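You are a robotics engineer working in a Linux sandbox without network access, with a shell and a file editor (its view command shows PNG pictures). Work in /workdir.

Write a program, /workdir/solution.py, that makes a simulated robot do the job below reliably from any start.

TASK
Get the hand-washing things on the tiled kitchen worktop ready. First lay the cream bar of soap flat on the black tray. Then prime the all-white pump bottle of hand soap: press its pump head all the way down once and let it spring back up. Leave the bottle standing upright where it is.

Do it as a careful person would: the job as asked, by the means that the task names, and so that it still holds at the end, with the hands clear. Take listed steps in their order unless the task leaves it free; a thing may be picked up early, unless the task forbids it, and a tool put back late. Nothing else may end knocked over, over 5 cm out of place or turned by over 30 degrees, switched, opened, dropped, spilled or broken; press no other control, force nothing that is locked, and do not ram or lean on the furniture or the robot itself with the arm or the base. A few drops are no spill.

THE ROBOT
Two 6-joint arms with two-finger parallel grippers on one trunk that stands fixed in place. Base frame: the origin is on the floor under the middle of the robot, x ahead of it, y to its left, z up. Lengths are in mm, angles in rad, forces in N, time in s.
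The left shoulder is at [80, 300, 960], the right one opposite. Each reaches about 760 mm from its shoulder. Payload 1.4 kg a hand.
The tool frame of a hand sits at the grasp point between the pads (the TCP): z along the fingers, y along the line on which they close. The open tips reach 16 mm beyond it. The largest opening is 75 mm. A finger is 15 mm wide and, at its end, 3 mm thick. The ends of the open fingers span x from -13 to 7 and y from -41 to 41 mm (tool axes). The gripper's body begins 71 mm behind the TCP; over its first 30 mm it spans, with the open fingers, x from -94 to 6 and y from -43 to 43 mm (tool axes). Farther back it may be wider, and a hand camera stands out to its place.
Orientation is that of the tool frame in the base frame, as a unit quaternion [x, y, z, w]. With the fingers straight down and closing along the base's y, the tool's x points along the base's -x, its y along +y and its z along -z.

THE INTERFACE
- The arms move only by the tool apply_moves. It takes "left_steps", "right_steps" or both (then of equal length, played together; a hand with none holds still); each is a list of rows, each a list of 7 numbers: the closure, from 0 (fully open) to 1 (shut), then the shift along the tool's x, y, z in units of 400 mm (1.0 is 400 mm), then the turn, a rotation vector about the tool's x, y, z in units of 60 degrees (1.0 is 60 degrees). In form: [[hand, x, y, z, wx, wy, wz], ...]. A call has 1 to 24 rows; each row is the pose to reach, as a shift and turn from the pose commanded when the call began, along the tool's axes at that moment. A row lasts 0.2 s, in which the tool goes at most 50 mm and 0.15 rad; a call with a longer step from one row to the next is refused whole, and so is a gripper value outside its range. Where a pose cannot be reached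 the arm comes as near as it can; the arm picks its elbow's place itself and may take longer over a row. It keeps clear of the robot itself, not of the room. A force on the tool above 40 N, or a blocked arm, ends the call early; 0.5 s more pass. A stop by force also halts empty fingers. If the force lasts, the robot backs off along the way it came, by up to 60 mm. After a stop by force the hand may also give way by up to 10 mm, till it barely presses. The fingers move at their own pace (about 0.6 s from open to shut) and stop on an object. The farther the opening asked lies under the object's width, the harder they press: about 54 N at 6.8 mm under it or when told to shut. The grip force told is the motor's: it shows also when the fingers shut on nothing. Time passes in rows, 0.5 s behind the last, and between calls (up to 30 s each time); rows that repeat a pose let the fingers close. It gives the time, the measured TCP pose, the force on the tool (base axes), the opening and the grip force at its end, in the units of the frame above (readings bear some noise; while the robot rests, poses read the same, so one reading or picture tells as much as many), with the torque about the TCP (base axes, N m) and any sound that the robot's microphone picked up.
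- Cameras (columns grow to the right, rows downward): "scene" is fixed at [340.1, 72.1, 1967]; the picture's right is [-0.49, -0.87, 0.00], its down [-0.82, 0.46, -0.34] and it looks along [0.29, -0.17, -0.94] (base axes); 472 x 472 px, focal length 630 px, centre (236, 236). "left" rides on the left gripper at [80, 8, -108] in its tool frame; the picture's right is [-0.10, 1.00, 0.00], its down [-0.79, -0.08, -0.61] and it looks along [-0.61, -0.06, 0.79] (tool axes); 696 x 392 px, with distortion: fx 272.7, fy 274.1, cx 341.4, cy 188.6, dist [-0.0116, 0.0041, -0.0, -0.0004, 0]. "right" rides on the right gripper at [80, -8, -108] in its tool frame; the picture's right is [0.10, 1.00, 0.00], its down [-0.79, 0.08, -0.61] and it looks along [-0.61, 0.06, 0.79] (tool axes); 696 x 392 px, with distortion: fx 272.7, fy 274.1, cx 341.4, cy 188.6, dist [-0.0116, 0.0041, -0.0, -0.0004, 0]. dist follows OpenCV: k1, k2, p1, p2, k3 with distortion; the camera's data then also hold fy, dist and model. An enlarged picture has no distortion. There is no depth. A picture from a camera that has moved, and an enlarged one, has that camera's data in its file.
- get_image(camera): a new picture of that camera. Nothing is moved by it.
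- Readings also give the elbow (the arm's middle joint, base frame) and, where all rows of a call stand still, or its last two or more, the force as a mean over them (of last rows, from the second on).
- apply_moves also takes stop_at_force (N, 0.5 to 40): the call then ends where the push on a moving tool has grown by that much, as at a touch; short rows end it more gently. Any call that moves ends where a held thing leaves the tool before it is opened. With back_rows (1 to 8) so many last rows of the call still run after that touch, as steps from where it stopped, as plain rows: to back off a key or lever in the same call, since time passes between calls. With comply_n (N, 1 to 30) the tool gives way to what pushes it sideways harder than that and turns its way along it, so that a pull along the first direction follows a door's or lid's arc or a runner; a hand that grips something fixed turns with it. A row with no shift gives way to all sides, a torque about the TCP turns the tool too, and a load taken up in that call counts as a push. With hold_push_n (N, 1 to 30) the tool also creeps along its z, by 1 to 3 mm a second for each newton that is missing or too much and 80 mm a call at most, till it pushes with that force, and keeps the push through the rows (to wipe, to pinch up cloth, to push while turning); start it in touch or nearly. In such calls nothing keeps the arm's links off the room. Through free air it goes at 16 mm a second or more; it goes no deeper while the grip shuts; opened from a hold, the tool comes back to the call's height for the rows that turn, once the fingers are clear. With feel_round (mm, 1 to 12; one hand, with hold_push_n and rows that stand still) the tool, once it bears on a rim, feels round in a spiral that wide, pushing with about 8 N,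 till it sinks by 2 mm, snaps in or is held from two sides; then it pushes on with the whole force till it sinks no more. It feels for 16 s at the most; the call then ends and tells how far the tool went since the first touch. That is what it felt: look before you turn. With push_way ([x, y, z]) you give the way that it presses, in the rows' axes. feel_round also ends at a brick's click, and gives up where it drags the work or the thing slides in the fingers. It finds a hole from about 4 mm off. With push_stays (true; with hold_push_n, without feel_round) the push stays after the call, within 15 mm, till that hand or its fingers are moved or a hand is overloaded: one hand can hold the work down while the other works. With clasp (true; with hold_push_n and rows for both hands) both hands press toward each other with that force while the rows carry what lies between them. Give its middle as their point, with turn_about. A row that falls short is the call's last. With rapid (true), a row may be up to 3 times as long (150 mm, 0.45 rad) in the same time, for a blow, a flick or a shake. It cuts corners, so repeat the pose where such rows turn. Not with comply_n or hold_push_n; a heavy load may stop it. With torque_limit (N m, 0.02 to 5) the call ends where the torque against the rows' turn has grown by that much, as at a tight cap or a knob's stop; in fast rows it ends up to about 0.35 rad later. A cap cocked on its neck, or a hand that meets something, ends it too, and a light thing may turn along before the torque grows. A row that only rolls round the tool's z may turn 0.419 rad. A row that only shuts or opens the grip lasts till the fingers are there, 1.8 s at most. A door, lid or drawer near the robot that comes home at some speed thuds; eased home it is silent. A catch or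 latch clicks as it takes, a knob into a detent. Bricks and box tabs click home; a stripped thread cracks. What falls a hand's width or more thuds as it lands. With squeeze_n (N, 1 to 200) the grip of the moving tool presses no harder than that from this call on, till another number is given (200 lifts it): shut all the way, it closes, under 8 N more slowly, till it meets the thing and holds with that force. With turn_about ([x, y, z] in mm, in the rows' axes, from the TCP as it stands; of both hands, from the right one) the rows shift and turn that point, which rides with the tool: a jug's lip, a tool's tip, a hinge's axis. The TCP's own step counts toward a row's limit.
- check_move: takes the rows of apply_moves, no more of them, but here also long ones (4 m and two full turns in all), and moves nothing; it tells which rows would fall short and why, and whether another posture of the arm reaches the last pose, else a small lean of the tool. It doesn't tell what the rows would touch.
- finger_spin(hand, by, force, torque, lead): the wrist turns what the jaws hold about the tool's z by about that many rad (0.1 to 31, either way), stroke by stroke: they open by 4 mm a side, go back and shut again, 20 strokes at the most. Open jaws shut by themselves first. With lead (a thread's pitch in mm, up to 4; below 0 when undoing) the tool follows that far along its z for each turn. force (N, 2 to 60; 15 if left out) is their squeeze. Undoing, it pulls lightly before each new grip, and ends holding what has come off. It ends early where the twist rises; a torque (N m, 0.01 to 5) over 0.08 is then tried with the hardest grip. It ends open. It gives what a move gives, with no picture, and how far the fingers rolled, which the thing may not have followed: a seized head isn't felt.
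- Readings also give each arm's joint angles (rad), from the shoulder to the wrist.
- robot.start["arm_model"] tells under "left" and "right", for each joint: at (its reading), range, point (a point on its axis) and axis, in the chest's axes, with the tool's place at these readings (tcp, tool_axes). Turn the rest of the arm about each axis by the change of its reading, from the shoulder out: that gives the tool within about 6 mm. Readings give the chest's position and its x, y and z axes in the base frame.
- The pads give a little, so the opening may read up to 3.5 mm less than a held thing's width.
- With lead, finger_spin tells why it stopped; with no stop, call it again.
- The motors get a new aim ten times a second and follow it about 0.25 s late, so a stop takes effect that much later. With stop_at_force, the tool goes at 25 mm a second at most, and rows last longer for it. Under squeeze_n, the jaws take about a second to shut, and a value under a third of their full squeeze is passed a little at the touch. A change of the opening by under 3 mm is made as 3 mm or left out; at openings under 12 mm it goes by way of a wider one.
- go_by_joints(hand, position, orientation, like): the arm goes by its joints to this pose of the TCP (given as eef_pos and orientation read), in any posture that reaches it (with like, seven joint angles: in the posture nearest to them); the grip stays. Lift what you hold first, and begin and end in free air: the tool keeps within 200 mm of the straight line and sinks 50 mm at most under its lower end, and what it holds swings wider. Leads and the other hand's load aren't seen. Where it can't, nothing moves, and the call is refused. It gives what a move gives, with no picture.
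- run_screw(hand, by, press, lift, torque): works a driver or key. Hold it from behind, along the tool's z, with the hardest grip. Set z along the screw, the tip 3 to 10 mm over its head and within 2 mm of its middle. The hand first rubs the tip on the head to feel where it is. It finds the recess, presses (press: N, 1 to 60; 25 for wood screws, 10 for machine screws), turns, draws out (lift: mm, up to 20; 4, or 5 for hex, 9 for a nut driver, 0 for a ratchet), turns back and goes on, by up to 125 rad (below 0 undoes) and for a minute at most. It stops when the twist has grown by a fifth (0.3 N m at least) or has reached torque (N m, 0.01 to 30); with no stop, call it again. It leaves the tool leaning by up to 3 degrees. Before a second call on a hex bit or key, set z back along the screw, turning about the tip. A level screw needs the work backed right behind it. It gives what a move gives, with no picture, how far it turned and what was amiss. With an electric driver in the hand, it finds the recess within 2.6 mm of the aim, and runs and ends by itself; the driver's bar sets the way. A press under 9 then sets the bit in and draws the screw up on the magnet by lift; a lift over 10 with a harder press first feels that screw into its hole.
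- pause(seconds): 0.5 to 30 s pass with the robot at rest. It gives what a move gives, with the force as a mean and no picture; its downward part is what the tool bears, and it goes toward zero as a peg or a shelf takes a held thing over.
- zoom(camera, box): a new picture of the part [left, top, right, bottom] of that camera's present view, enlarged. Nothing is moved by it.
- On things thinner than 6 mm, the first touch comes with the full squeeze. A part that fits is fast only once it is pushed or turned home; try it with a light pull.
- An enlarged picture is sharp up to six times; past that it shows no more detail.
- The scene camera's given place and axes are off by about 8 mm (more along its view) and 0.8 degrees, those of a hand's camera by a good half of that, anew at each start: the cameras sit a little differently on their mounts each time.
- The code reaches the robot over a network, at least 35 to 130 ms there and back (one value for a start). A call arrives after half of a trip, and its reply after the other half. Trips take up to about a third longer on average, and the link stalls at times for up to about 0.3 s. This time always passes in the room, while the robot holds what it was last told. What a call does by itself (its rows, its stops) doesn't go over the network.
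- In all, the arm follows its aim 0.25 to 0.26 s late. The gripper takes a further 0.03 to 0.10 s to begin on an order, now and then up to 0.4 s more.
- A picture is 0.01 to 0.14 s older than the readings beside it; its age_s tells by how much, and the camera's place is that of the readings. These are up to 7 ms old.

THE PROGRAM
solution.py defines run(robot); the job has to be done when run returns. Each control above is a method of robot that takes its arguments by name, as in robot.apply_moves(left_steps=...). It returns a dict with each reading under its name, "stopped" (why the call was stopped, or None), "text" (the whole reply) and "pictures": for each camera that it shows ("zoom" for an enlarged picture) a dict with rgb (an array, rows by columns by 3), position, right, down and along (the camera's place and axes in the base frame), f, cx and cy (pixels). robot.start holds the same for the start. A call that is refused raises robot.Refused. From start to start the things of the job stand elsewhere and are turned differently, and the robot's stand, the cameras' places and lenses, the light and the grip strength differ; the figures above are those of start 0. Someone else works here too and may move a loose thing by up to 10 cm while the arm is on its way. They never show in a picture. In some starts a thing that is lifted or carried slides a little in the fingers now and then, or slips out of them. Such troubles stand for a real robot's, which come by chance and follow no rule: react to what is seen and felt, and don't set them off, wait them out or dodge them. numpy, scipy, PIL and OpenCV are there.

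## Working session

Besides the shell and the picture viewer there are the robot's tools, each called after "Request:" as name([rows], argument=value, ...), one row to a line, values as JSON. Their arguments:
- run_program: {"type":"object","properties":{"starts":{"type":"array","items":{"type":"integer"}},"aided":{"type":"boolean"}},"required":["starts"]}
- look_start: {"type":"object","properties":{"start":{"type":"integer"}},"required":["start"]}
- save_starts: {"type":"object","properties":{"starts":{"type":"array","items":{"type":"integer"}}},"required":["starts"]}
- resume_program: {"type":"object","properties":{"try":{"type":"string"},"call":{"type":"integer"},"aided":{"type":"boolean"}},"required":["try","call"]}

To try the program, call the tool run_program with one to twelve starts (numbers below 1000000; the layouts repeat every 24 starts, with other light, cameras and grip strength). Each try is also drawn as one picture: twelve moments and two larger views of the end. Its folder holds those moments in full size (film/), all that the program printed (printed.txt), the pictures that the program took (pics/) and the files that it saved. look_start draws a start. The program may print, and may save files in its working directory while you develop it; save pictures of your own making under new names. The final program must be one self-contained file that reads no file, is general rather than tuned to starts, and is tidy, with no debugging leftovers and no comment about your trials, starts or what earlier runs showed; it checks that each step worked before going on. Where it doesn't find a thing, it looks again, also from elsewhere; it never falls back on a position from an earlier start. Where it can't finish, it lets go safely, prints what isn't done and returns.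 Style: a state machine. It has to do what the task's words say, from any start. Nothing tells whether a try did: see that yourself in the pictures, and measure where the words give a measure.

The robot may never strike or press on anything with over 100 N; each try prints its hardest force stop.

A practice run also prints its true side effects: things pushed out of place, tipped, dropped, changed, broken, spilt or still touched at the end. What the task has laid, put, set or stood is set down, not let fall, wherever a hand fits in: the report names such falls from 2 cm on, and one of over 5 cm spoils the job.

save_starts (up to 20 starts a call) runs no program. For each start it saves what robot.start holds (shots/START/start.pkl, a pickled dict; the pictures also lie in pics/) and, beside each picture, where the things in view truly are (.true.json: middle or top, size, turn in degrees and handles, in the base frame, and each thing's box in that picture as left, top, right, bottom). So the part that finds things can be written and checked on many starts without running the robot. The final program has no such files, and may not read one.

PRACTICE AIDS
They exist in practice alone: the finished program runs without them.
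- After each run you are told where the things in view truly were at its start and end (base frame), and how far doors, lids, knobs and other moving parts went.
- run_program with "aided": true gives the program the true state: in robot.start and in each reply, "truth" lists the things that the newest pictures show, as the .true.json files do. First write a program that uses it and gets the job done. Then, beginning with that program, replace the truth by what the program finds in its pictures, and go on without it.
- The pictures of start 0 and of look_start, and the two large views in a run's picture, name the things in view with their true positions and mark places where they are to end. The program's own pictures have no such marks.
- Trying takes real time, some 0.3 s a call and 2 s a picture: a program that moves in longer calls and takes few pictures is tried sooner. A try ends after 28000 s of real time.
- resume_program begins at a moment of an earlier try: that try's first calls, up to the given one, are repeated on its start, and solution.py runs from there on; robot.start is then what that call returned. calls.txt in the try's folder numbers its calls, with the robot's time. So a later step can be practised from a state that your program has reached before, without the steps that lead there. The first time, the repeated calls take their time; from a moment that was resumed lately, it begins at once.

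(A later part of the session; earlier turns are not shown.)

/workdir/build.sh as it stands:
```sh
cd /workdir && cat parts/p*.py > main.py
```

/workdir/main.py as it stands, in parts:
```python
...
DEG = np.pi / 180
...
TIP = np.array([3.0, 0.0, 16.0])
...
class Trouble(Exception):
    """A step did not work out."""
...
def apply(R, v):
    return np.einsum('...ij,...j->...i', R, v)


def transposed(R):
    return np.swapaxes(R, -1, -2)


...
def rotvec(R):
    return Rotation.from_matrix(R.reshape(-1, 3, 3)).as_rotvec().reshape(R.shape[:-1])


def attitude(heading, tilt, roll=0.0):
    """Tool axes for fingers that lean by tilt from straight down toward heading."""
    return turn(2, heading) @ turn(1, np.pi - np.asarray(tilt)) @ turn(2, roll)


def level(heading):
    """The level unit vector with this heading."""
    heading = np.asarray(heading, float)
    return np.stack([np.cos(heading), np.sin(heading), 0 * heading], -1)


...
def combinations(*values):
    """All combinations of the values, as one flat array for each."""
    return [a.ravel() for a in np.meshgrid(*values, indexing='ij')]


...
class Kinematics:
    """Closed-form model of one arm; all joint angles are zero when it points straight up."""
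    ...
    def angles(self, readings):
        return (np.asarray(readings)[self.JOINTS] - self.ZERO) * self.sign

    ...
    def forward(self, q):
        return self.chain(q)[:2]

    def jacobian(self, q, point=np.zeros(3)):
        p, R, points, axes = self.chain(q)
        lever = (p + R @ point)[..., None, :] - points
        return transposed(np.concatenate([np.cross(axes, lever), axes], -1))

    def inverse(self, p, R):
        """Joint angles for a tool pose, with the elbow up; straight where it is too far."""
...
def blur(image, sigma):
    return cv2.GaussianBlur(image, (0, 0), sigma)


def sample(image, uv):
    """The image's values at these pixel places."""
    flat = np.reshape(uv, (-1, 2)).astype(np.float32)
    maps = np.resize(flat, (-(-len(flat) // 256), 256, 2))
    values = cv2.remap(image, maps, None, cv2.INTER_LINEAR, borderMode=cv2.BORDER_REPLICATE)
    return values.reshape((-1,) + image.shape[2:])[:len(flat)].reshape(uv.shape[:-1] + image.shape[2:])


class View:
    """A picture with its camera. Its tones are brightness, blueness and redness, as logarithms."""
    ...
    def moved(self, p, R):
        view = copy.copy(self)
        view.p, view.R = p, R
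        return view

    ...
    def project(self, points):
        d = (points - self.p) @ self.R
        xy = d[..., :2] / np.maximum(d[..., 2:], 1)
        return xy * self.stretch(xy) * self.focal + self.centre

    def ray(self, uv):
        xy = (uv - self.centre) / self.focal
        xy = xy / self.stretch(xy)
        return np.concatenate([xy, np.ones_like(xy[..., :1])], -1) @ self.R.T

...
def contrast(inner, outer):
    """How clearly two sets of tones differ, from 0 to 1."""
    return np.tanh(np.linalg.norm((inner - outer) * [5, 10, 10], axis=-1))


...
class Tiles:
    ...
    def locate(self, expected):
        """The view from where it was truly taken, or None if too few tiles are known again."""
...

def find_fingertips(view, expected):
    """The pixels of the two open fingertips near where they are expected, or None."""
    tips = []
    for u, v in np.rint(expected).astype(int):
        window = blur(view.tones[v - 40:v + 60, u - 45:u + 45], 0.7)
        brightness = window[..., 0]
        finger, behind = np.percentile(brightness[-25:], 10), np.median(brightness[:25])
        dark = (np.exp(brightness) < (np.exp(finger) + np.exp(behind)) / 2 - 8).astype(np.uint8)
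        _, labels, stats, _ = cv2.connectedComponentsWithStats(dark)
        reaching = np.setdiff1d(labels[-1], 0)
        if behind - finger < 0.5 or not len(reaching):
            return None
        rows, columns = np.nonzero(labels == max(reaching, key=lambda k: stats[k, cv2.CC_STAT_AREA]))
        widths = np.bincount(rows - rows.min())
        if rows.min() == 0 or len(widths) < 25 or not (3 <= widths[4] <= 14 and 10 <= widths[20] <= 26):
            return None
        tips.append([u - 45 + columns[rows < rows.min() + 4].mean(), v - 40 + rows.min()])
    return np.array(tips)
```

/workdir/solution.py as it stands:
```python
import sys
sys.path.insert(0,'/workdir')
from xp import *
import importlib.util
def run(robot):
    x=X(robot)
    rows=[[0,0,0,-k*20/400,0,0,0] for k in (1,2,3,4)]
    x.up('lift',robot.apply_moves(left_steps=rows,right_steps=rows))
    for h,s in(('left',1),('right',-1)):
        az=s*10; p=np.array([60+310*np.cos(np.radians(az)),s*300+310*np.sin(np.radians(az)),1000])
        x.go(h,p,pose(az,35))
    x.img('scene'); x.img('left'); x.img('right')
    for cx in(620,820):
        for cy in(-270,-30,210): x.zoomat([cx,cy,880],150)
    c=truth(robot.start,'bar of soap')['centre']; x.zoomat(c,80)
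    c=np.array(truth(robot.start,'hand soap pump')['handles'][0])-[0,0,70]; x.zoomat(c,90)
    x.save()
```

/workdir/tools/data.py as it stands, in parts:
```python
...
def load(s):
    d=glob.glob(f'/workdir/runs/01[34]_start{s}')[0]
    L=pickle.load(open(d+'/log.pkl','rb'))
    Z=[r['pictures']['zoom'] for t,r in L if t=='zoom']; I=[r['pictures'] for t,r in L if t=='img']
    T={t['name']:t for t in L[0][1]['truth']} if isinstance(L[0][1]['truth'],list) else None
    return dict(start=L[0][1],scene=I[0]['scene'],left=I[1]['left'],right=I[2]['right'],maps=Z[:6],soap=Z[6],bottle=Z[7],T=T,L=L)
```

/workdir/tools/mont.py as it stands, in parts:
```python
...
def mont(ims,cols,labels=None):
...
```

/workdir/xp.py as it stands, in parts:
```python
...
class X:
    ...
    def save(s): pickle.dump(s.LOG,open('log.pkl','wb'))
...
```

```bash
cd /workdir && sed -n 8,40p runs/011_start0/solution.py | cut -c1-220; grep -v "^move\|^go" runs/011_start0/trace.txt | cut -c1-330; echo; sed -n 8,30p runs/010_start0/solution.py | cut -c1-200;  grep -v "^move\|^go" runs/010_start0/trace.txt | cut -c1-250 | head -12
```

```text
    az=azim(h,pump); R=pose(az,82); u=np.array([np.cos(np.radians(az)),np.sin(np.radians(az)),0])
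    x.go(h,pump-u*150+[0,0,50],R)
    x.move(h,pump-u*4+[0,0,45],R)
    def seat():
        x.move(h,pump-u*4+[0,0,45],R,step=10,hold=2)
        x.move(h,pump-u*4+[0,0,25],R,step=10,hold=2)
        x.move(h,pump-u*4+[0,0,3],R,step=5,hold=2)
    def rep(r):
        say(extra(r)); x.img(h); say('   pump',truth(x.last,'hand soap pump')['now'],truth(x.last,'hand soap bottle')['tilt'])
    F=list(np.linspace(0,18,13)[1:])+[18]*6
    seat(); way=(x.pose(h)[1].T@[0,0,-1]).tolist()
    rep(x.up('T1',robot.apply_moves(right_steps=pressrows(x,h,F,drop=np.minimum(13,np.array(F))),hold_push_n=18,push_way=way,push_stays=True),h))
    rep(x.up('pause',robot.pause(seconds=1),h))
    seat()
    rep(x.up('T2',robot.apply_moves(right_steps=[[1,0,0,0,0,0,0]]*15,hold_push_n=18,push_way=way,push_stays=True),h))
    rep(x.up('pause',robot.pause(seconds=2),h))
    F=list(np.linspace(0,30,19)[1:])
    seat(); rows=pressrows(x,h,F,drop=np.minimum(13,np.array(F)))
    back=[[1,*(np.array(rows[-1][1:4])-np.array(way)*k*10/400).tolist(),*rows[-1][4:]] for k in(1,2,3)]
    rep(x.up('T3',robot.apply_moves(right_steps=rows+back,stop_at_force=25,back_rows=3),h))
    seat(); x.shift(h,[0,0,50]); x.shift(h,-u*120); x.zoomat([729,-190,885],100)
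    x.save()
T1 stopped in row 14 (right hand): the arm was blocked (hand on something outside); the commanded pose is now the measured one 12.5 [746.7, -152.1, 1031.1] tilt 92.1 F [-17.9, -3.0, 0.4] [-5.19, -1.28, 20.49] op 0.0 []
['stopped in row 14 (right hand): the arm was blocked (hand on something outside); the commanded pose is now the measured one']
   pump 1.7 4
pause None 14.2 [754.0, -151.0, 1035.4] tilt 91.9 F [0.7, 0.4, 0.3] [-0.1, 0.19, 0.29] op 0.0 []
[]
   pump 1.6 5
T2 stopped in row 15 (right hand): the arm was blocked (hand on something outside); the commanded pose is now the measured one 23.0 [752.4, -151.5, 1040.6] tilt 93.7 F [1.3, -0.3, -0.3] [0.78, 0.12, 4.39] op 0.0 []
['stopped in row 15 (right hand): the arm was blocked (hand on something outside); the commanded pose is now the measured one']
   pump -0.0 0
pause None 25.6 [752.3, -151.4, 1040.0] tilt 93.6 F [1.2, 0.3, -0.1] [0.8, 0.19, -0.3] op 0.0 []
[]
   pump -0.0 0
T3 stopped in row 15 (right hand): the arm was blocked (hand on something outside); the commanded pose is now the measured one 44.8 [740.7, -149.5, 1033.0] tilt 85.2 F [-12.0, -3.4, 1.1]  op 0.0 []
['stopped in row 15 (right hand): the arm was blocked (hand on something outside); the commanded pose is now the measured one']
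   pump 0.0 4

    az=azim(h,pump); R=pose(az,82); u=np.array([np.cos(np.radians(az)),np.sin(np.radians(az)),0])
    x.go(h,pump-u*150+[0,0,50],R)
    x.move(h,pump-u*4+[0,0,45],R)
    def seat():
        x.go(h,pump-u*4+[0,0,35],R)
        x.move(h,pump-u*4+[0,0,5],R,step=5,hold=2)
    def rep(r):
        say(extra(r)); x.img(h); say('   pump',truth(x.last,'hand soap pump')['now'],truth(x.last,'hand soap bottle'))
    F=list(np.linspace(0,18,13)[1:])+[18]*6
    seat(); rep(x.up('T1',robot.apply_moves(right_steps=pressrows(x,h,F,drop=np.minimum(13,np.array(F)))),h))
    seat(); rep(x.up('T2',robot.apply_moves(right_steps=pressrows(x,h,F,drop=np.minimum(13,np.array(F))),stop_at_force=12),h))
    F=list(np.linspace(0,18,21)[1:])
    seat(); rep(x.up('T4',robot.apply_moves(right_steps=pressrows(x,h,F,drop=np.minimum(13,np.array(F)))),h))
    seat(); row=pressrows(x,h,[14],drop=[13])[0]; p0,R0=x.pose(h)
    try: rep(x.go(h,p0+R0@np.array(row[1:4])*400,R0@Rot.from_rotvec(np.array(row[4:])*np.pi/3).as_matrix()))
    except robot.Refused as e: say(e)
    rep(x.up('pause',robot.pause(seconds=1),h))
    x.save()
T1 stopped in row 18 (right hand): the arm was blocked (hand on something outside); the commanded pose is now the measured one 12.3 [748.8, -151.1, 1041.8] tilt 86.5 F [-10.5, -2.7, 0.7] [-2.63, -1.02, 18.04] op 0.0 []
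['stopped in row 18 (right hand): the arm was blocked (hand on something outside); the commanded pose is now the measured one']
   pump 1.0 {'name': 'hand soap bottle', 'centre': [732.0, -154.0, 957.0], 'size': [50.0, 50.0, 144.0], 'yaw': -4.0, 'tilt': 0, 'foot_top_z': [885.0, 1029.0]}
T2 stopped in row 8 (right hand): the force on the tool changed by as much as was asked; the commanded pose now lies on the row's line, as far along as the tool got 22.4 [742.8, -152.7, 1037.4] tilt 82.8 F [-0.5, 0.6, 1.4]  op 0.0 []
["stopped in row 8 (right hand): the force on the tool changed by as much as was asked; the commanded pose now lies on the row's line, as far along as the tool got"]
   pump 0.6 {'name': 'hand soap bottle', 'centre': [732.0, -154.0, 957.0], 'size': [50.0, 50.0, 144.0], 'yaw': -4.0, 'tilt': 0, 'foot_top_z': [885.0, 1029.0]}
T4 stopped in row 20 (right hand): the arm was blocked (hand on something outside); the commanded pose is now the measured one 30.7 [746.6, -152.1, 1043.3] tilt 85.4 F [-3.7, -1.6, 0.7]  op 0.0 []
['stopped in row 20 (right hand): the arm was blocked (hand on something outside); the commanded pose is now the measured one']
   pump -0.0 {'name': 'hand soap bottle', 'centre': [732.0, -154.0, 957.0], 'size': [50.0, 50.0, 144.0], 'yaw': -4.0, 'tilt': 0, 'foot_top_z': [885.0, 1029.0]}
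[]
   pump 9.2 {'name': 'hand soap bottle', 'centre': [732.0, -154.0, 957.0], 'size': [50.0, 50.0, 144.0], 'yaw': -4.0, 'tilt': 0, 'foot_top_z': [885.0, 1029.0]}
pause None 35.7 [741.5, -152.9, 1022.8] tilt 80.4 F [-3.4, -1.4, 13.7] [-3.89, -0.82, 13.2] op 0.0 []
```

```bash
cd /workdir && sed -n 5,40p runs/012_start0/solution.py | cut -c1-200; grep -v "^go" runs/012_start0/trace.txt | grep -v "^move" | cut -c1-150 | head -40; cat tools/fitjoint.py | head -40
```

```text
    x=X(robot); h='right'
    x.shift(h,[0,0,100],cl=1)
    def rep(r):
        say(extra(r)); x.img(h); say('   pump',truth(x.last,'hand soap pump')['now'],truth(x.last,'hand soap bottle'))
    for t,off in((82,[20,-15,-24]),(66,[13,-16,-19])):
        pump=np.array([727.8,-136.7,1057])+off
        az=azim(h,pump); R=pose(az,t); u=np.array([np.cos(np.radians(az)),np.sin(np.radians(az)),0])
        b=0 if t>70 else 12
        x.go(h,pump-u*150+[0,0,50],R)
        x.move(h,pump-u*b+[0,0,30],R,step=15,hold=2)
        x.move(h,pump-u*b+[0,0,3],R,step=5,hold=2); x.img(h)
        F=[3,6,9,12,15,18]+list(range(19,37))
        rows=pressrows(x,h,F,drop=np.minimum(13,np.array(F)))
        r=x.up('A',robot.apply_moves(right_steps=rows),h); rep(r)
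        for f,w in zip(F,rows): say(f,np.linalg.norm(w[1:4])*400,np.linalg.norm(w[4:])*np.pi/3) if f>20 else 0
        x.shift(h,[0,0,40]); x.shift(h,-u*120)
    x.go(h,[400,-300,1000],pose(0,30))
    h='left'; x.shift(h,[0,0,100],cl=1)
    for F in(3.5,8,14):
        x.img('scene'); c=np.array(truth(x.last,'bar of soap')['centre'])+[-9,7,16]
        az=azim(h,c); R=pose(az,47); tip=np.array([4,0,16.]); u=np.array([np.cos(np.radians(az)),np.sin(np.radians(az)),0])
        x.go(h,c+[0,0,50]-R@tip,R); x.move(h,c+[0,0,25]-R@tip,R,hold=2); x.move(h,c+[0,0,7]-R@tip,R,step=5,hold=2); x.img(h)
        it=[(u*0,F*k/5) for k in range(1,6)]+[(-u*k*3.,F) for k in range(1,13)]+[(-u*36,F*k/5) for k in (5,4,3,2,1,0)]
        x.up('B',robot.apply_moves(left_steps=pathrows(x,h,it)),h); x.img(h); say(F,truth(x.last,'bar of soap'))
        x.shift(h,[0,0,60]); x.go(h,[450,250,1000],pose(0,30))
    x.save()
A stopped in row 11 (right hand): the arm was blocked (hand on something outside); the commanded pose is now the measured one 11.3 [752.3, -149.7, 103
['stopped in row 11 (right hand): the arm was blocked (hand on something outside); the commanded pose is now the measured one']
   pump 2.1 {'name': 'hand soap bottle', 'centre': [739.0, -153.0, 959.0], 'size': [50.0, 50.0, 144.0], 'yaw': -4.0, 'tilt': 5, 'foot_top_z': [885.0, 
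21 299.63057454815555 0.8228400108360286
22 311.83330583313926 0.8620230695173353
23 323.8671075998446 0.9012061281984519
24 335.72754813692956 0.9403891868793756
25 347.4102751654105 0.9795722455601025
26 358.9110180221339 1.0187553042406299
27 370.2255898409073 1.0579383629209538
28 381.3498897291018 1.097121421601071
29 392.279904938302 1.136304480280979
30 403.0117130281383 1.1754875389606734
31 413.54148402286125 1.2146705976401517
32 423.865482560572 1.2538536563194091
33 433.98007003528784 1.2930367149984427
34 443.8817067322753 1.3322197736772494
35 453.56695395727826 1.3714028323558238
36 463.032476160482 1.4105858910341647
A stopped in row 24 (right hand): the arm was blocked (hand on something outside); the commanded pose is now the measured one 25.9 [653.1, -171.2, 881
['stopped in row 24 (right hand): the arm was blocked (hand on something outside); the commanded pose is now the measured one']
   pump -0.0 {'name': 'hand soap bottle', 'centre': [730.0, -154.0, 957.0], 'size': [50.0, 50.0, 144.0], 'yaw': -4.0, 'tilt': 0, 'foot_top_z': [885.0,
21 263.2748721606561 0.764576000046295
22 273.683692064552 0.8009631823263185
23 283.92762407293867 0.8373503646208017
24 294.00349975582736 0.8737375469288544
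25 303.90821946400376 0.9101247292495773
26 313.63875381857287 0.9465119115820619
27 323.19214521517495 0.9828990939253907
28 332.5655093397605 1.0192862762786328
29 341.75603669393416 1.0556734586408487
30 350.76099412872003 1.092060641011086
31 359.5777263862048 1.1284478233883808
32 368.20365764902994 1.1648350057717543
33 376.6362930980744 1.2012221881602174
34 384.87322047899903 1.2376093705527644
35 392.9121116786141 1.2739965529483752
36 400.75072431226965 1.3103837353460162
B None 40.2 [607.5, 97.9, 927.8] tilt 47.7 F [-5.4, 2.5, -1.9]  op 0.0 []
3.5 {'name': 'bar of soap', 'centre': [644.0, 79.0, 892.0], 'size': [75.0, 48.0, 24.0], 'yaw': -56.0, 'tilt': 0, 'foot_top_z': [880.0, 904.0]}
import sys,pickle; sys.path[:0]=['/workdir','/workdir/tools']
from regtest import *
np.set_printoptions(precision=2)
for run in sys.argv[1:]:
    start,out=analyse(run,show=False)
    pickle.dump((start,out),open(f'/workdir/runs/{run}/reg.pkl','wb'))
    for h in('left','right'):
        K=Kin(start,h); D=[o for o in out if o[0]==h and o[6]>=20]
        def res(v):
            r=[]
            for _,q,p,R,pt,Rt,n in D:
                p0,R0=K.fk(q); p1,R1=K.fk(q+np.radians(v[:6]))
                pm=p+p1-p0+R1@v[6:9]+v[12:15]; Rm=R1@R0.T@R@Rot.from_rotvec(np.radians(v[9:12])).as_matrix()
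                r.append(np.r_[pt-pm,3*np.degrees(Rot.from_matrix(Rt@Rm.T).as_rotvec())])
            return np.r_[np.ravel(r),v[:6]/5,v[6:9]/4,v[9:12]/.5,v[12:15]/10]
        s=least_squares(res,np.zeros(15),loss='soft_l1'); r=res(s.x)[:-15].reshape(-1,6)
        print(run,h,len(D),'off',s.x[:6],'mount',s.x[6:12],'scene',s.x[12:],'\n    rms',r.std(0),'raw mean',np.mean([o[4]-o[2] for o in D],0),'sd',np.std([o[4]-o[2] for o in D],0))
```

```bash
cd /workdir && python - <<'E'
import sys; sys.path[:0]=['/workdir','/workdir/tools']
from main import *; from data import *; from mont import *
ims=[]
for s in (0,1,2,3):
  d=load(s)
  for h,pic,rd in (('right',d['start']['pictures']['right'],d['start']),('left',d['left'],d['L'][3][1])):
    v=View(pic); R=Rotation.from_quat(rd[h+'_orientation']).as_matrix(); p=np.array(rd[h+'_eef_pos'])
    uv=v.project(p+np.array([[4,-39,16],[4,39,16.]])@R.T)
    im=cv2.resize(pic['rgb'][120:240,220:470],None,fx=2.8,fy=2.8,interpolation=cv2.INTER_CUBIC)
    im=(255*(im/255.)**0.6).astype(np.uint8)
    for u in uv: cv2.circle(im,tuple(int(x) for x in (u-[220,120]+.5)*2.8),3,(255,0,0),-1)
    ims.append(im); print(h,uv.round(1).ravel(),pic['f'],pic['cx'],pic['cy'])
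save('view/a.png',mont(ims,2))
E
```

```text
right [265.8 151.8 412.  164.2] 272.7 341.4 188.6
left [267.6 164.1 413.8 151.9] 272.7 341.4 188.6
right [266.2 152.9 411.9 165.2] 272.7 341.4 188.6
left [268.5 164.7 414.4 152.6] 272.7 341.4 188.6
right [269.1 151.4 415.2 163.7] 272.7 341.4 188.6
left [268.6 163.5 415.  151.2] 272.7 341.4 188.6
right [268.5 150.3 414.9 162.8] 272.7 341.4 188.6
left [267.8 163.8 414.6 151.7] 272.7 341.4 188.6
```

View /workdir/view/a.png

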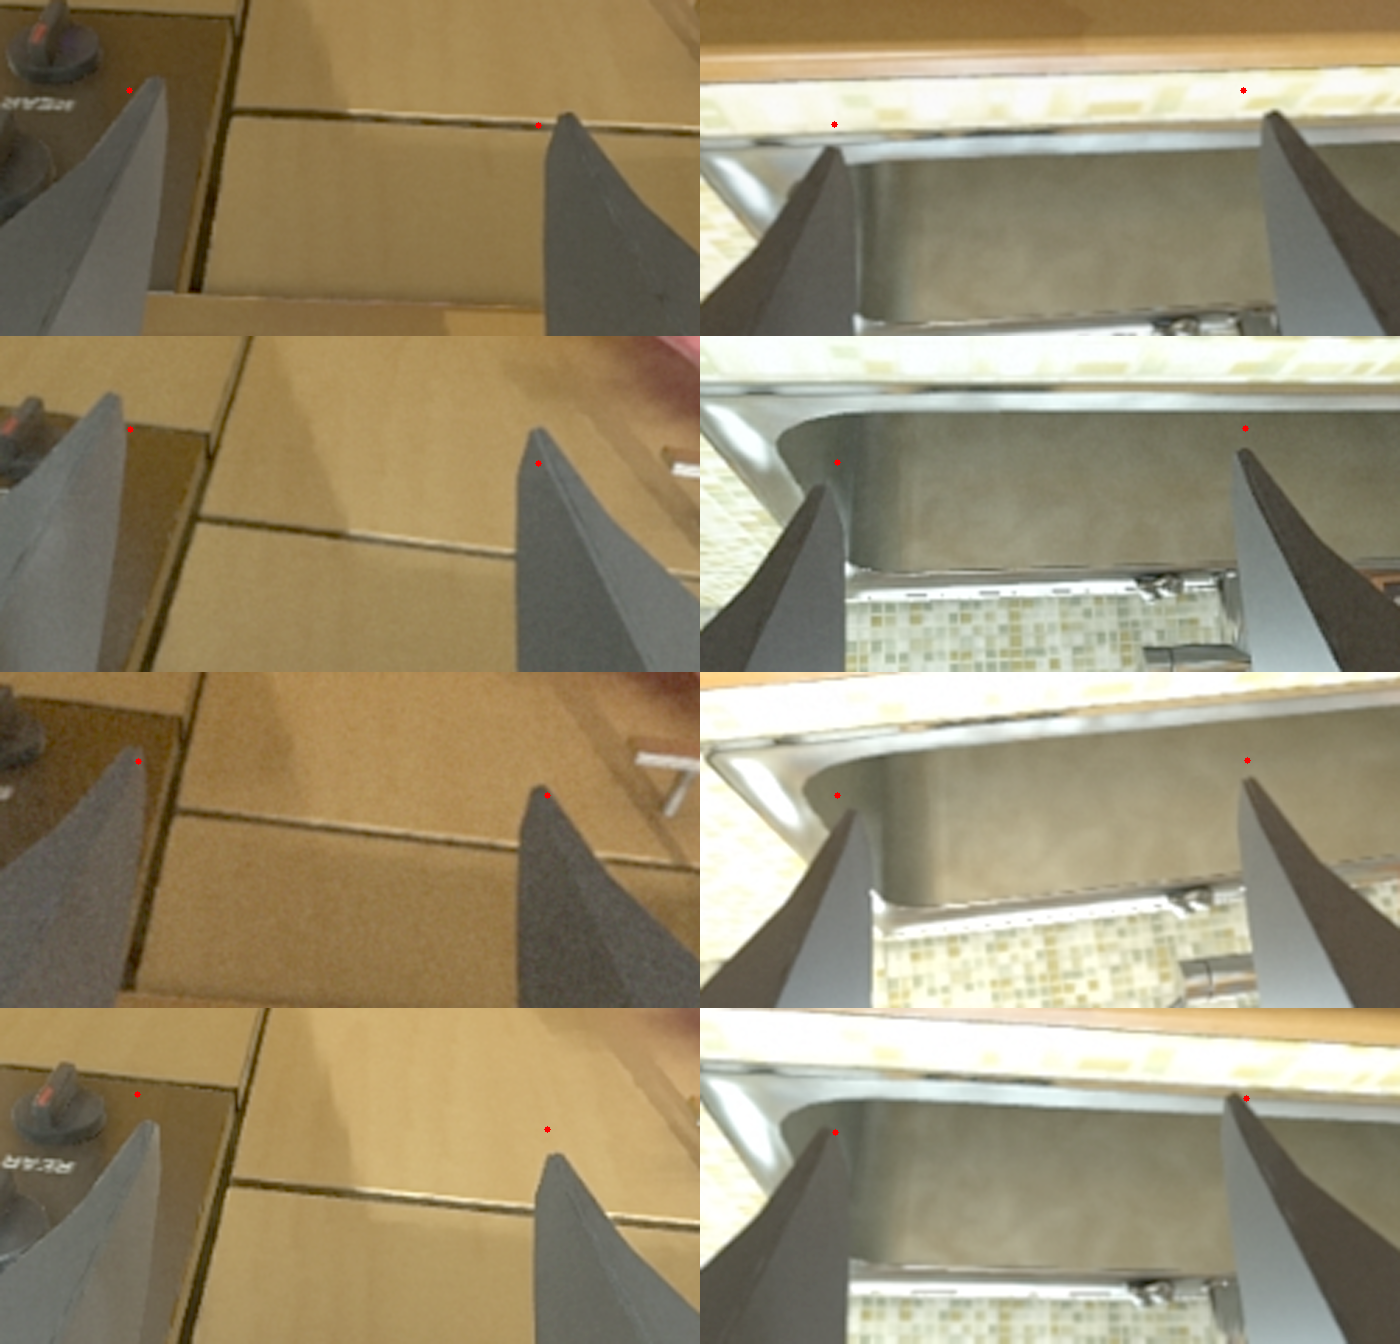

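```bash
cd /workdir && python - <<'E'
import re
s=open('parts/p3_tiles.py').read()
s=s[:s.index('def find_fingertips')]+'''FINGER_EDGE = np.array([[6, 50.5, -14], [6, 45, -4], [6, 40.5, 15], [4, 39, 16], [2, 37.5, 14],
                        [-13, 37.5, 0], [-42, 37.5, -28]], float)


def finger_offset(views):
    """How far the open fingers seem to lie from their place, in views given in the tool frame."""
    steps = np.r_[np.arange(0.1, 2, 0.15), np.arange(2.25, 4, 0.3), np.arange(4.2, 6, 0.12)]
    edge, ahead = (np.transpose([np.interp(steps + lead, range(len(FINGER_EDGE)), c) for c in FINGER_EDGE.T])
                   for lead in (0, 0.02))
    edge, ahead = (np.stack([points, points * [1, -1, 1]]) for points in (edge, ahead))
    along = views[0].project(ahead) - views[0].project(edge)
    normals = along[..., ::-1] * [1, -1] / np.linalg.norm(along, axis=-1, keepdims=True)
    tones = [blur(view.tones, 0.8) for view in views]

    def merit(offsets, gap):
        uv = views[0].project(edge + offsets[..., None, None, :])
        return np.mean([contrast(sample(t, uv - gap * normals) / 3, sample(t, uv + gap * normals) / 3).mean((-1, -2))
                        for t in tones], 0)

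    across = np.arange(-14, 14.1, 1.0)
    offsets = np.transpose(combinations(across, across, np.arange(-15, 16, 3.0))) @ views[0].R.T
    best = offsets[merit(offsets, 1.8).argmax()]
    found = minimize(lambda offset: -merit(offset, 1.0), best, method='Nelder-Mead',
                     options=dict(initial_simplex=best + np.eye(4, 3), xatol=0.1, fatol=1))
    return found.x, -found.fun
'''
open('parts/p3_tiles.py','w').write(s)
E
sh build.sh; cat > tools/ftest.py <<'E'
import sys,time; sys.path[:0]=['/workdir','/workdir/tools']
import main
from main import *; from data import *; from mont import *
np.set_printoptions(precision=1,suppress=True,linewidth=200)
def tv(pic,rd,h):
    v=View(pic); R=Rotation.from_quat(rd[h+'_orientation']).as_matrix(); p=np.array(rd[h+'_eef_pos'])
    return v.moved(R.T@(v.p-p),R.T@v.R)
if __name__=='__main__':
  d=load(0); v=tv(d['start']['pictures']['right'],d['start'],'right'); print(v.p)
  P=np.array([(700,250),(640,205),(610,168),(577,118),(568,113),(560,116),(548,145),(545,200),(545,330)])/2.8+[220,120]-.5
  off=np.array([568,113])/2.8+[220,120]-.5-v.project(np.array([4,39,16.])); r=v.ray(P-off)
  for k,x in enumerate(r):
    t=(6-v.p[0])/x[0] if k<4 else (37.5-v.p[1])/x[1]
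    print(v.p+t*x)
  ims=[];O=[]
  for s in range(24):
    d=load(s)
    for h in('left','right'):
        v=tv(d['start']['pictures'][h],d['start'],h); v2=View(d[h]).moved(v.p,v.R); t=time.time()
        o,m=finger_offset([v,v2]); o1,_=finger_offset([v]); o2,_=finger_offset([v2]); O.append(np.r_[o,m,o1-o,o2-o])
        im=d[h]['rgb'].copy(); im=cv2.resize(im[130:230,230:460],None,fx=2,fy=2)
        for sg in(1,-1):
            for u in v.project(FINGER_EDGE*[1,sg,1]+o): cv2.circle(im,tuple(int(x) for x in (u-[230,130]+.5)*2),2,(255,0,0),-1)
        ims.append(im)
  O=np.array(O); np.set_printoptions(precision=2); print(O.mean(0),O.std(0),np.abs(O).max(0),O[:,3].min(),time.time()-t)
  save('view/a.png',mont(ims[:18],3))
E
python tools/ftest.py
```

```text
[  79.8   -7.1 -108.1]
[  6.   50.6 -23.3]
[  6.   44.1 -13.4]
[ 6.  41.6 -3.9]
[ 6.  39.2 11.2]
[ 6.5 37.5 12. ]
[ 3.4 37.5 15.6]
[-4.8 37.5 17.5]
[-13.   37.5  10.1]
[-28.4  37.5 -10.2]
[-2.03 -0.24  3.06  0.55 -0.05  0.04 -0.05 -0.14 -0.02 -0.44] [3.67 3.34 4.5  0.04 0.26 0.09 0.53 0.38 0.16 1.41] [ 8.87 12.05 13.09  0.65  0.65  0.27  1.19  1.62  0.7   7.3 ] 0.4615949135789676 0.21840977668762207
```

View /workdir/view/a.png

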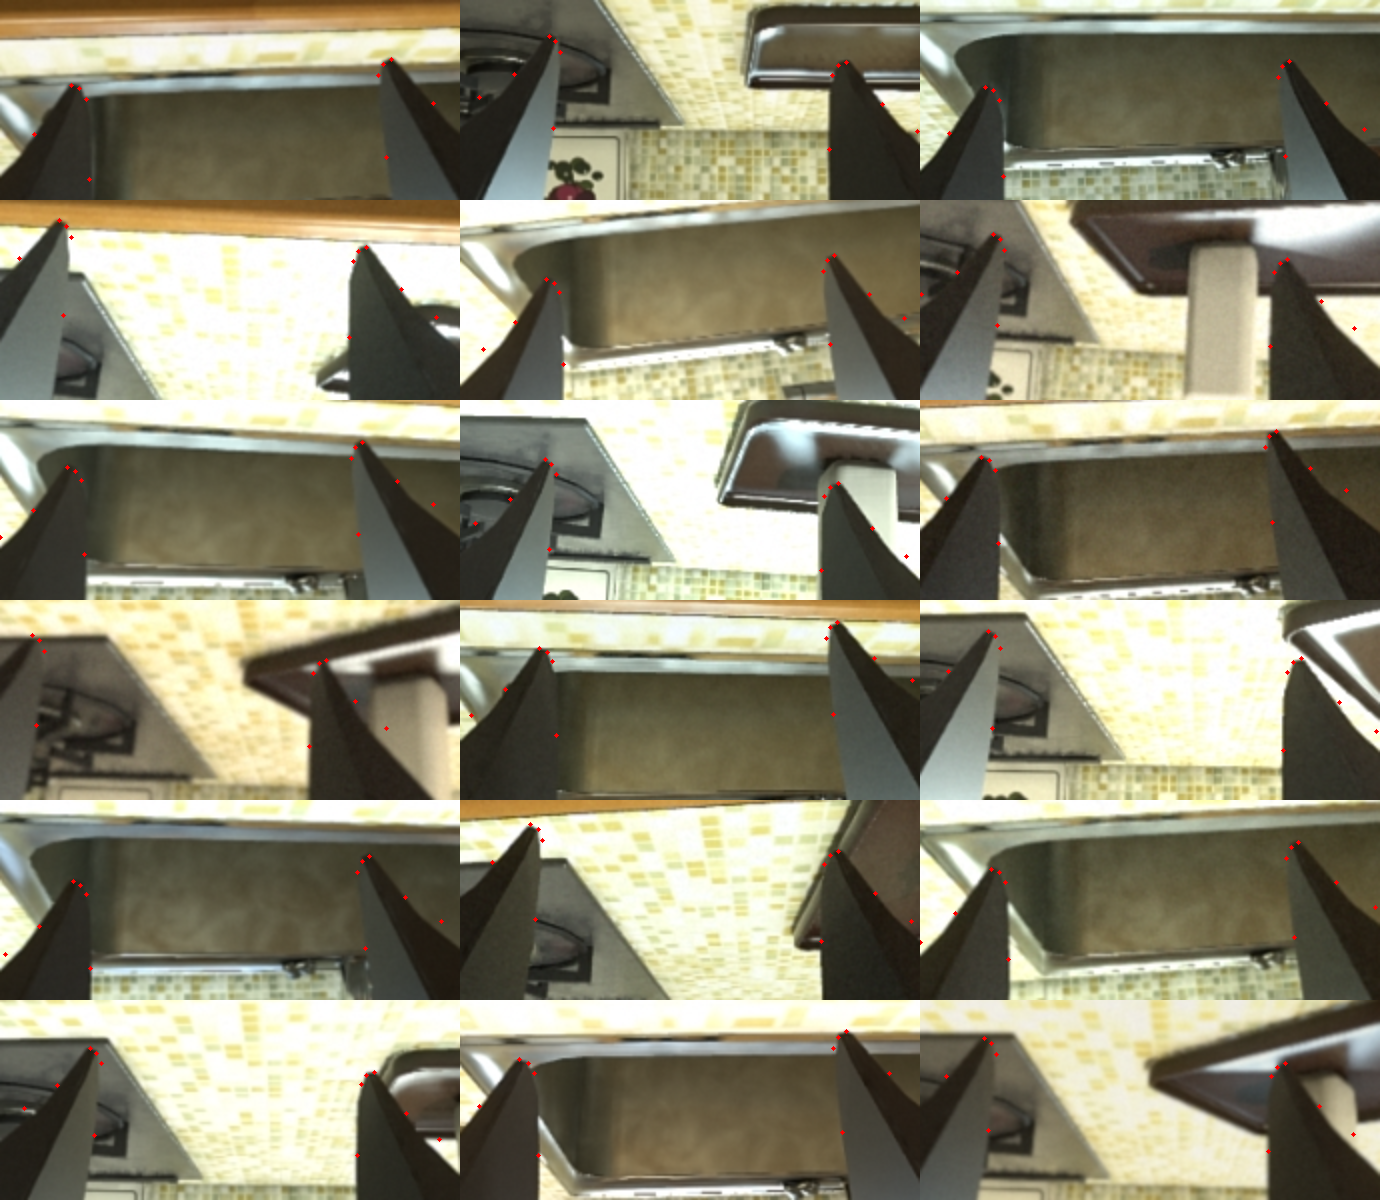

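```bash
cd /workdir && cat > tools/ffit.py <<'E'
from ftest import *
import ftest
V=[]
for s in range(24):
    d=load(s)
    for h in('left','right'):
        v=tv(d['start']['pictures'][h],d['start'],h); V.append([v,View(d[h]).moved(v.p,v.R)])
T=[[blur(v.tones,0.8) for v in vs] for vs in V]
steps = np.r_[np.arange(0.1, 2, 0.15), np.arange(2.25, 4, 0.3), np.arange(4.2, 6, 0.12)]
def merit(E,O):
    edge, ahead = (np.transpose([np.interp(steps + lead, range(len(E)), c) for c in E.T]) for lead in (0, 0.02))
    edge, ahead = (np.stack([p, p * [1, -1, 1]]) for p in (edge, ahead)); m=0
    for vs,ts,o in zip(V,T,O):
        uv=vs[0].project(edge+o); a=vs[0].project(ahead+o)-uv; n=a[...,::-1]*[1,-1]/np.linalg.norm(a,axis=-1,keepdims=True)
        m+=np.mean([contrast(sample(t,uv-n)/3,sample(t,uv+n)/3).mean() for t in ts])
    return m/len(V)
E=np.array([[6,47,-18],[6,42,-4],[6,39.5,13],[4,38.2,16],[0,37.5,16],[-12,37.5,11],[-30,37.5,-12]],float)
for it in range(4):
    main.FINGER_EDGE=E
    O=np.array([main.finger_offset(vs)[0] for vs in V]); mu=O.mean(0); print('mean',mu,O.std(0)); E=E+mu; O-=mu
    free=[(0,1),(1,1),(2,1),(2,2),(3,1),(3,2),(4,1),(4,2),(5,1),(5,0),(6,1),(6,0)]
    def f(x):
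        F=E.copy()
        for (i,j),v in zip(free,x): F[i,j]+=v
        return F
    r=minimize(lambda x:-merit(f(x),O)+2e-4*(x**2).sum(),np.zeros(len(free)),method='Powell',options=dict(xtol=.1,ftol=1e-3)); E=f(r.x); print(-r.fun,E.round(1).tolist())
E
cd tools && python ffit.py
```

```text
mean [ 1.3 -0.2 -0.7] [3.5 3.3 4.5]
0.6612688096581173 [[7.3, 45.7, -18.7], [7.3, 42.4, -4.7], [7.3, 39.4, 12.6], [5.3, 38.6, 15.7], [1.3, 37.1, 15.3], [-9.8, 37.4, 10.3], [-29.0, 38.1, -12.7]]
mean [-0.  -0.3  0. ] [3.6 3.3 4.5]
0.6628731710505543 [[7.3, 45.7, -18.7], [7.3, 42.5, -4.7], [7.3, 39.4, 12.6], [5.3, 38.7, 15.8], [1.3, 37.1, 15.5], [-9.6, 37.4, 10.3], [-28.8, 37.9, -12.7]]
mean [ 0.  -0.3 -0. ] [3.5 3.3 4.5]
0.6626246378418725 [[7.3, 45.7, -18.7], [7.3, 42.4, -4.7], [7.3, 39.5, 12.5], [5.3, 38.7, 15.9], [1.3, 37.1, 15.6], [-9.4, 37.3, 10.3], [-28.9, 38.0, -12.7]]
mean [ 0.  -0.3 -0. ] [3.5 3.3 4.4]
0.6626358426335626 [[7.3, 45.7, -18.7], [7.3, 42.4, -4.7], [7.3, 39.5, 12.5], [5.3, 38.8, 15.9], [1.3, 37.1, 15.7], [-9.5, 37.4, 10.3], [-28.7, 37.9, -12.7]]
```

```bash
cd /workdir && python - <<'E'
s=open('parts/p3_tiles.py').read()
a=s.index('FINGER_EDGE = '); b=s.index('def finger_offset')
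s=s[:a]+'''FINGER_EDGE = np.array([[7, 45.7, -18.7], [7, 42.4, -4.7], [7, 39.5, 12.5], [5, 38.8, 16], [1, 37.2, 15.7],
                        [-9.5, 37.4, 10.3], [-29, 37.8, -12.7]])


'''+s[b:]
open('parts/p3_tiles.py','w').write(s)
E
cat > parts/p4_arm.py <<'E'


# ---------------------------------------------------------------- moving an arm

def line(poses, steps):
    """Poses along straight legs through the given ones, without the first."""
    poses = np.asarray(poses, float)
    shares = np.linspace(0, 1, steps + 1)[1:, None]
    return np.concatenate([a + (b - a) * shares for a, b in zip(poses[:-1], poses[1:])])


def tool_frame(pose):
    """Place and axes of the tool for a pose: the fingertip's x, y, z, then heading, tilt and roll."""
    R = attitude(pose[..., 3], pose[..., 4], pose[..., 5])
    return pose[..., :3] - R @ TIP, R


def raised(pose, height):
    return pose + np.multiply.outer(height, [0, 0, 1, 0, 0, 0])


class Calibration:
    """How an arm truly stands: offsets of its six joints and its base, which vary with posture."""
    STEADY = np.r_[np.full(6, 2.5 * DEG), 12, 12, 3] ** 2
    VARYING = np.r_[np.full(3, 0.4 * DEG), np.full(3, 0.8 * DEG), 1.5, 1.5, 1] ** 2
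    NOISE = np.r_[0.8, 0.8, 0.8, np.full(3, 0.4 * DEG)] ** 2
    REACH = 0.7

    def __init__(self, kinematics):
        self.kinematics = kinematics
        self.postures, self.frames, self.weights = np.zeros((0, 6)), [], np.zeros((0, 9))

    def covariance(self, q):
        likeness = np.exp(-((q[..., None, :] - self.postures) ** 2).sum(-1) / (2 * self.REACH ** 2))
        return self.STEADY + likeness[..., None] * self.VARYING

    def offsets(self, q):
        return (self.covariance(q) * self.weights).sum(-2)

    def frame(self, q):
        """The true place and axes of the tool at these joint readings."""
        offsets = self.offsets(q)
        p, R = self.kinematics.forward(q + offsets[..., :6])
        return p + offsets[..., 6:], R

    def readings(self, p, R):
        """The joint readings at which the tool is truly at this place."""
        q = self.kinematics.inverse(p, R)
        for _ in range(3):
            offsets = self.offsets(q)
            q = self.kinematics.inverse(p - offsets[..., 6:], R) - offsets[..., :6]
        return q

    def learn(self, q, p, R):
        """Take in that the tool was seen at this place with these joint readings."""
        self.postures, self.weights = np.vstack([self.postures, q]), np.vstack([self.weights, np.zeros(9)])
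        self.frames.append((p, R))
        n = len(self.frames)
        seen_p, seen_R = map(np.array, zip(*self.frames))
        for _ in range(3):
            offsets = self.offsets(self.postures)
            p, R = self.frame(self.postures)
            H = np.dstack([self.kinematics.jacobian(self.postures + offsets[:, :6]), np.tile(np.eye(6, 3), (n, 1, 1))])
            misses = np.c_[seen_p - p, rotvec(seen_R @ transposed(R))] + apply(H, offsets)
            gram = np.einsum('iak,ijk,jbk->iajb', H, self.covariance(self.postures), H).reshape(6 * n, 6 * n)
            shares = np.linalg.solve(gram + np.diag(np.tile(self.NOISE, n)), misses.ravel())
            self.weights = apply(transposed(H), shares.reshape(n, 6))


class Arm:
    """One arm with its gripper and camera. Its poses are true ones, in the overhead camera's frame."""

    def __init__(self, robot, hand):
        self.robot, self.hand = robot, hand
        self.kinematics = Kinematics(robot.start, hand)
        self.calibration = Calibration(self.kinematics)
        self.closure = 0.0
        self.note(robot.start)
        self.aim = self.q
        p, R = self.kinematics.forward(self.q)
        view = View(robot.start['pictures'][hand])
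        self.first_view = view.moved(R.T @ (view.p - p), R.T @ view.R)
        self.camera_place = self.first_view.p
        outward = np.sign(self.kinematics.base[1]) * 10 * DEG
        self.home = np.r_[self.kinematics.base[:2] + 320 * level(outward)[:2], 985, outward, 35 * DEG, 0]

    def note(self, reply):
        self.q = self.kinematics.angles(reply[self.hand + '_joint angles'])
        self.opening = reply[self.hand + '_opening']

    def pose(self):
        p, R = self.calibration.frame(self.q)
        return np.r_[p + R @ TIP, np.arctan2(R[1, 2], R[0, 2]), np.arccos(-R[2, 2]), np.arctan2(R[2, 1], -R[2, 0])]

    def base_offset(self):
        return self.calibration.offsets(self.q)[6:]

    def joints(self, pose):
        """The true joint angles for these poses."""
        p, R = tool_frame(pose)
        return self.kinematics.inverse(p - self.base_offset(), R)

    def readings(self, pose):
        return self.calibration.readings(*tool_frame(pose))

    def send(self, aims, **options):
        """Play one row for each set of joint aims. Gives why the robot stopped, or None."""
        for first in range(0, len(aims), 24):
            p0, R0 = self.kinematics.forward(self.aim)
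            part = aims[first:first + 24].copy()
            part[:, 2] = np.maximum(part[:, 2], Kinematics.STRAIGHT + 0.06)
            p, R = self.kinematics.forward(part)
            rows = np.c_[np.full(len(p), self.closure), (p - p0) @ R0 / 400, rotvec(R0.T @ R) / (60 * DEG)]
            reply = self.robot.apply_moves(**{self.hand + '_steps': rows.tolist()}, **options)
            self.note(reply)
            self.aim = self.q if reply['stopped'] else part[-1]
            if reply['stopped']:
                return reply['stopped']
        return None

    def follow(self, aims, stride, rest=1):
        """Go through these joint aims, at most stride mm a row and gently at both ends."""
        aims = np.vstack([self.aim, aims])
        p, R = self.kinematics.forward(aims)
        lengths = np.max([np.linalg.norm(np.diff(p, axis=0), axis=1),
                          330 * np.linalg.norm(rotvec(transposed(R[:-1]) @ R[1:]), axis=1),
                          160 * np.abs(np.diff(aims, axis=0)).max(1)], 0)
        way = np.r_[0, np.cumsum(lengths + 1e-6)]
        count = int(np.ceil(way[-1] / stride)) + 1
        strides = np.r_[0.5, np.ones(count - 2), 0.5]
        marks = np.r_[np.cumsum(strides) / strides.sum(), np.ones(rest)] * way[-1]
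        stopped = self.send(np.transpose([np.interp(marks, way, joint) for joint in aims.T]))
        if stopped:
            raise Trouble(f'the {self.hand} arm {stopped}')

    def move(self, *poses, stride=30):
        """Move along straight legs through these poses."""
        self.follow(self.readings(line([self.pose(), *poses], 16)), stride)

    def settle(self, pose, tolerance=1.5):
        """Shift the aim until the fingertip has come to rest at this pose."""
        goal = self.readings(pose)
        for _ in range(5):
            if np.linalg.norm(self.pose()[:3] - pose[:3]) < tolerance:
                break
            self.follow([self.aim + goal - self.q], 10)

    def go_home(self):
        """Go the last stretch to the home pose by the joints, which also fixes the aim anew."""
        p, R = tool_frame(self.home)
        self.note(self.robot.go_by_joints(hand=self.hand, position=p.tolist(),
                                          orientation=Rotation.from_matrix(R).as_quat().tolist()))
        self.aim = self.kinematics.inverse(p, R)

    def grip(self, closure, **options):
        self.closure = closure
        self.send(np.tile(self.aim, (5, 1)), **options)

    def picture(self):
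        """What the hand's camera sees, placed where the arm is thought to be."""
        p, R = self.calibration.frame(self.q)
        view = View(self.robot.get_image(camera=self.hand)['pictures'][self.hand])
        return view.moved(p + R @ self.camera_place, R @ self.first_view.R)

    def find_fingers(self):
        """Correct the camera's place on the hand by where it sees the open fingers."""
        view = self.picture().moved(self.first_view.p, self.first_view.R)
        offset, merit = finger_offset([self.first_view, view])
        if merit > 0.3:
            self.camera_place = self.first_view.p - offset

    def look(self, tiles):
        """A picture from the hand, and whether its tiles told where the hand truly is."""
        expected = self.picture()
        view = tiles.locate(expected)
        if view is None:
            return expected, False
        R = view.R @ self.first_view.R.T
        self.calibration.learn(self.q, view.p - R @ self.camera_place, R)
        return view, True
E
sh build.sh; python - <<'E'
import sys; sys.path[:0]=['/workdir','/workdir/tools']
from main import *
R=attitude(0.3,0.8,-0.7); print(np.arctan2(R[1, 2], R[0, 2]), np.arccos(-R[2, 2]), np.arctan2(R[2, 1], -R[2, 0]))
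E
```

```text
0.29999999999999993 0.7999999999999998 -0.7
```

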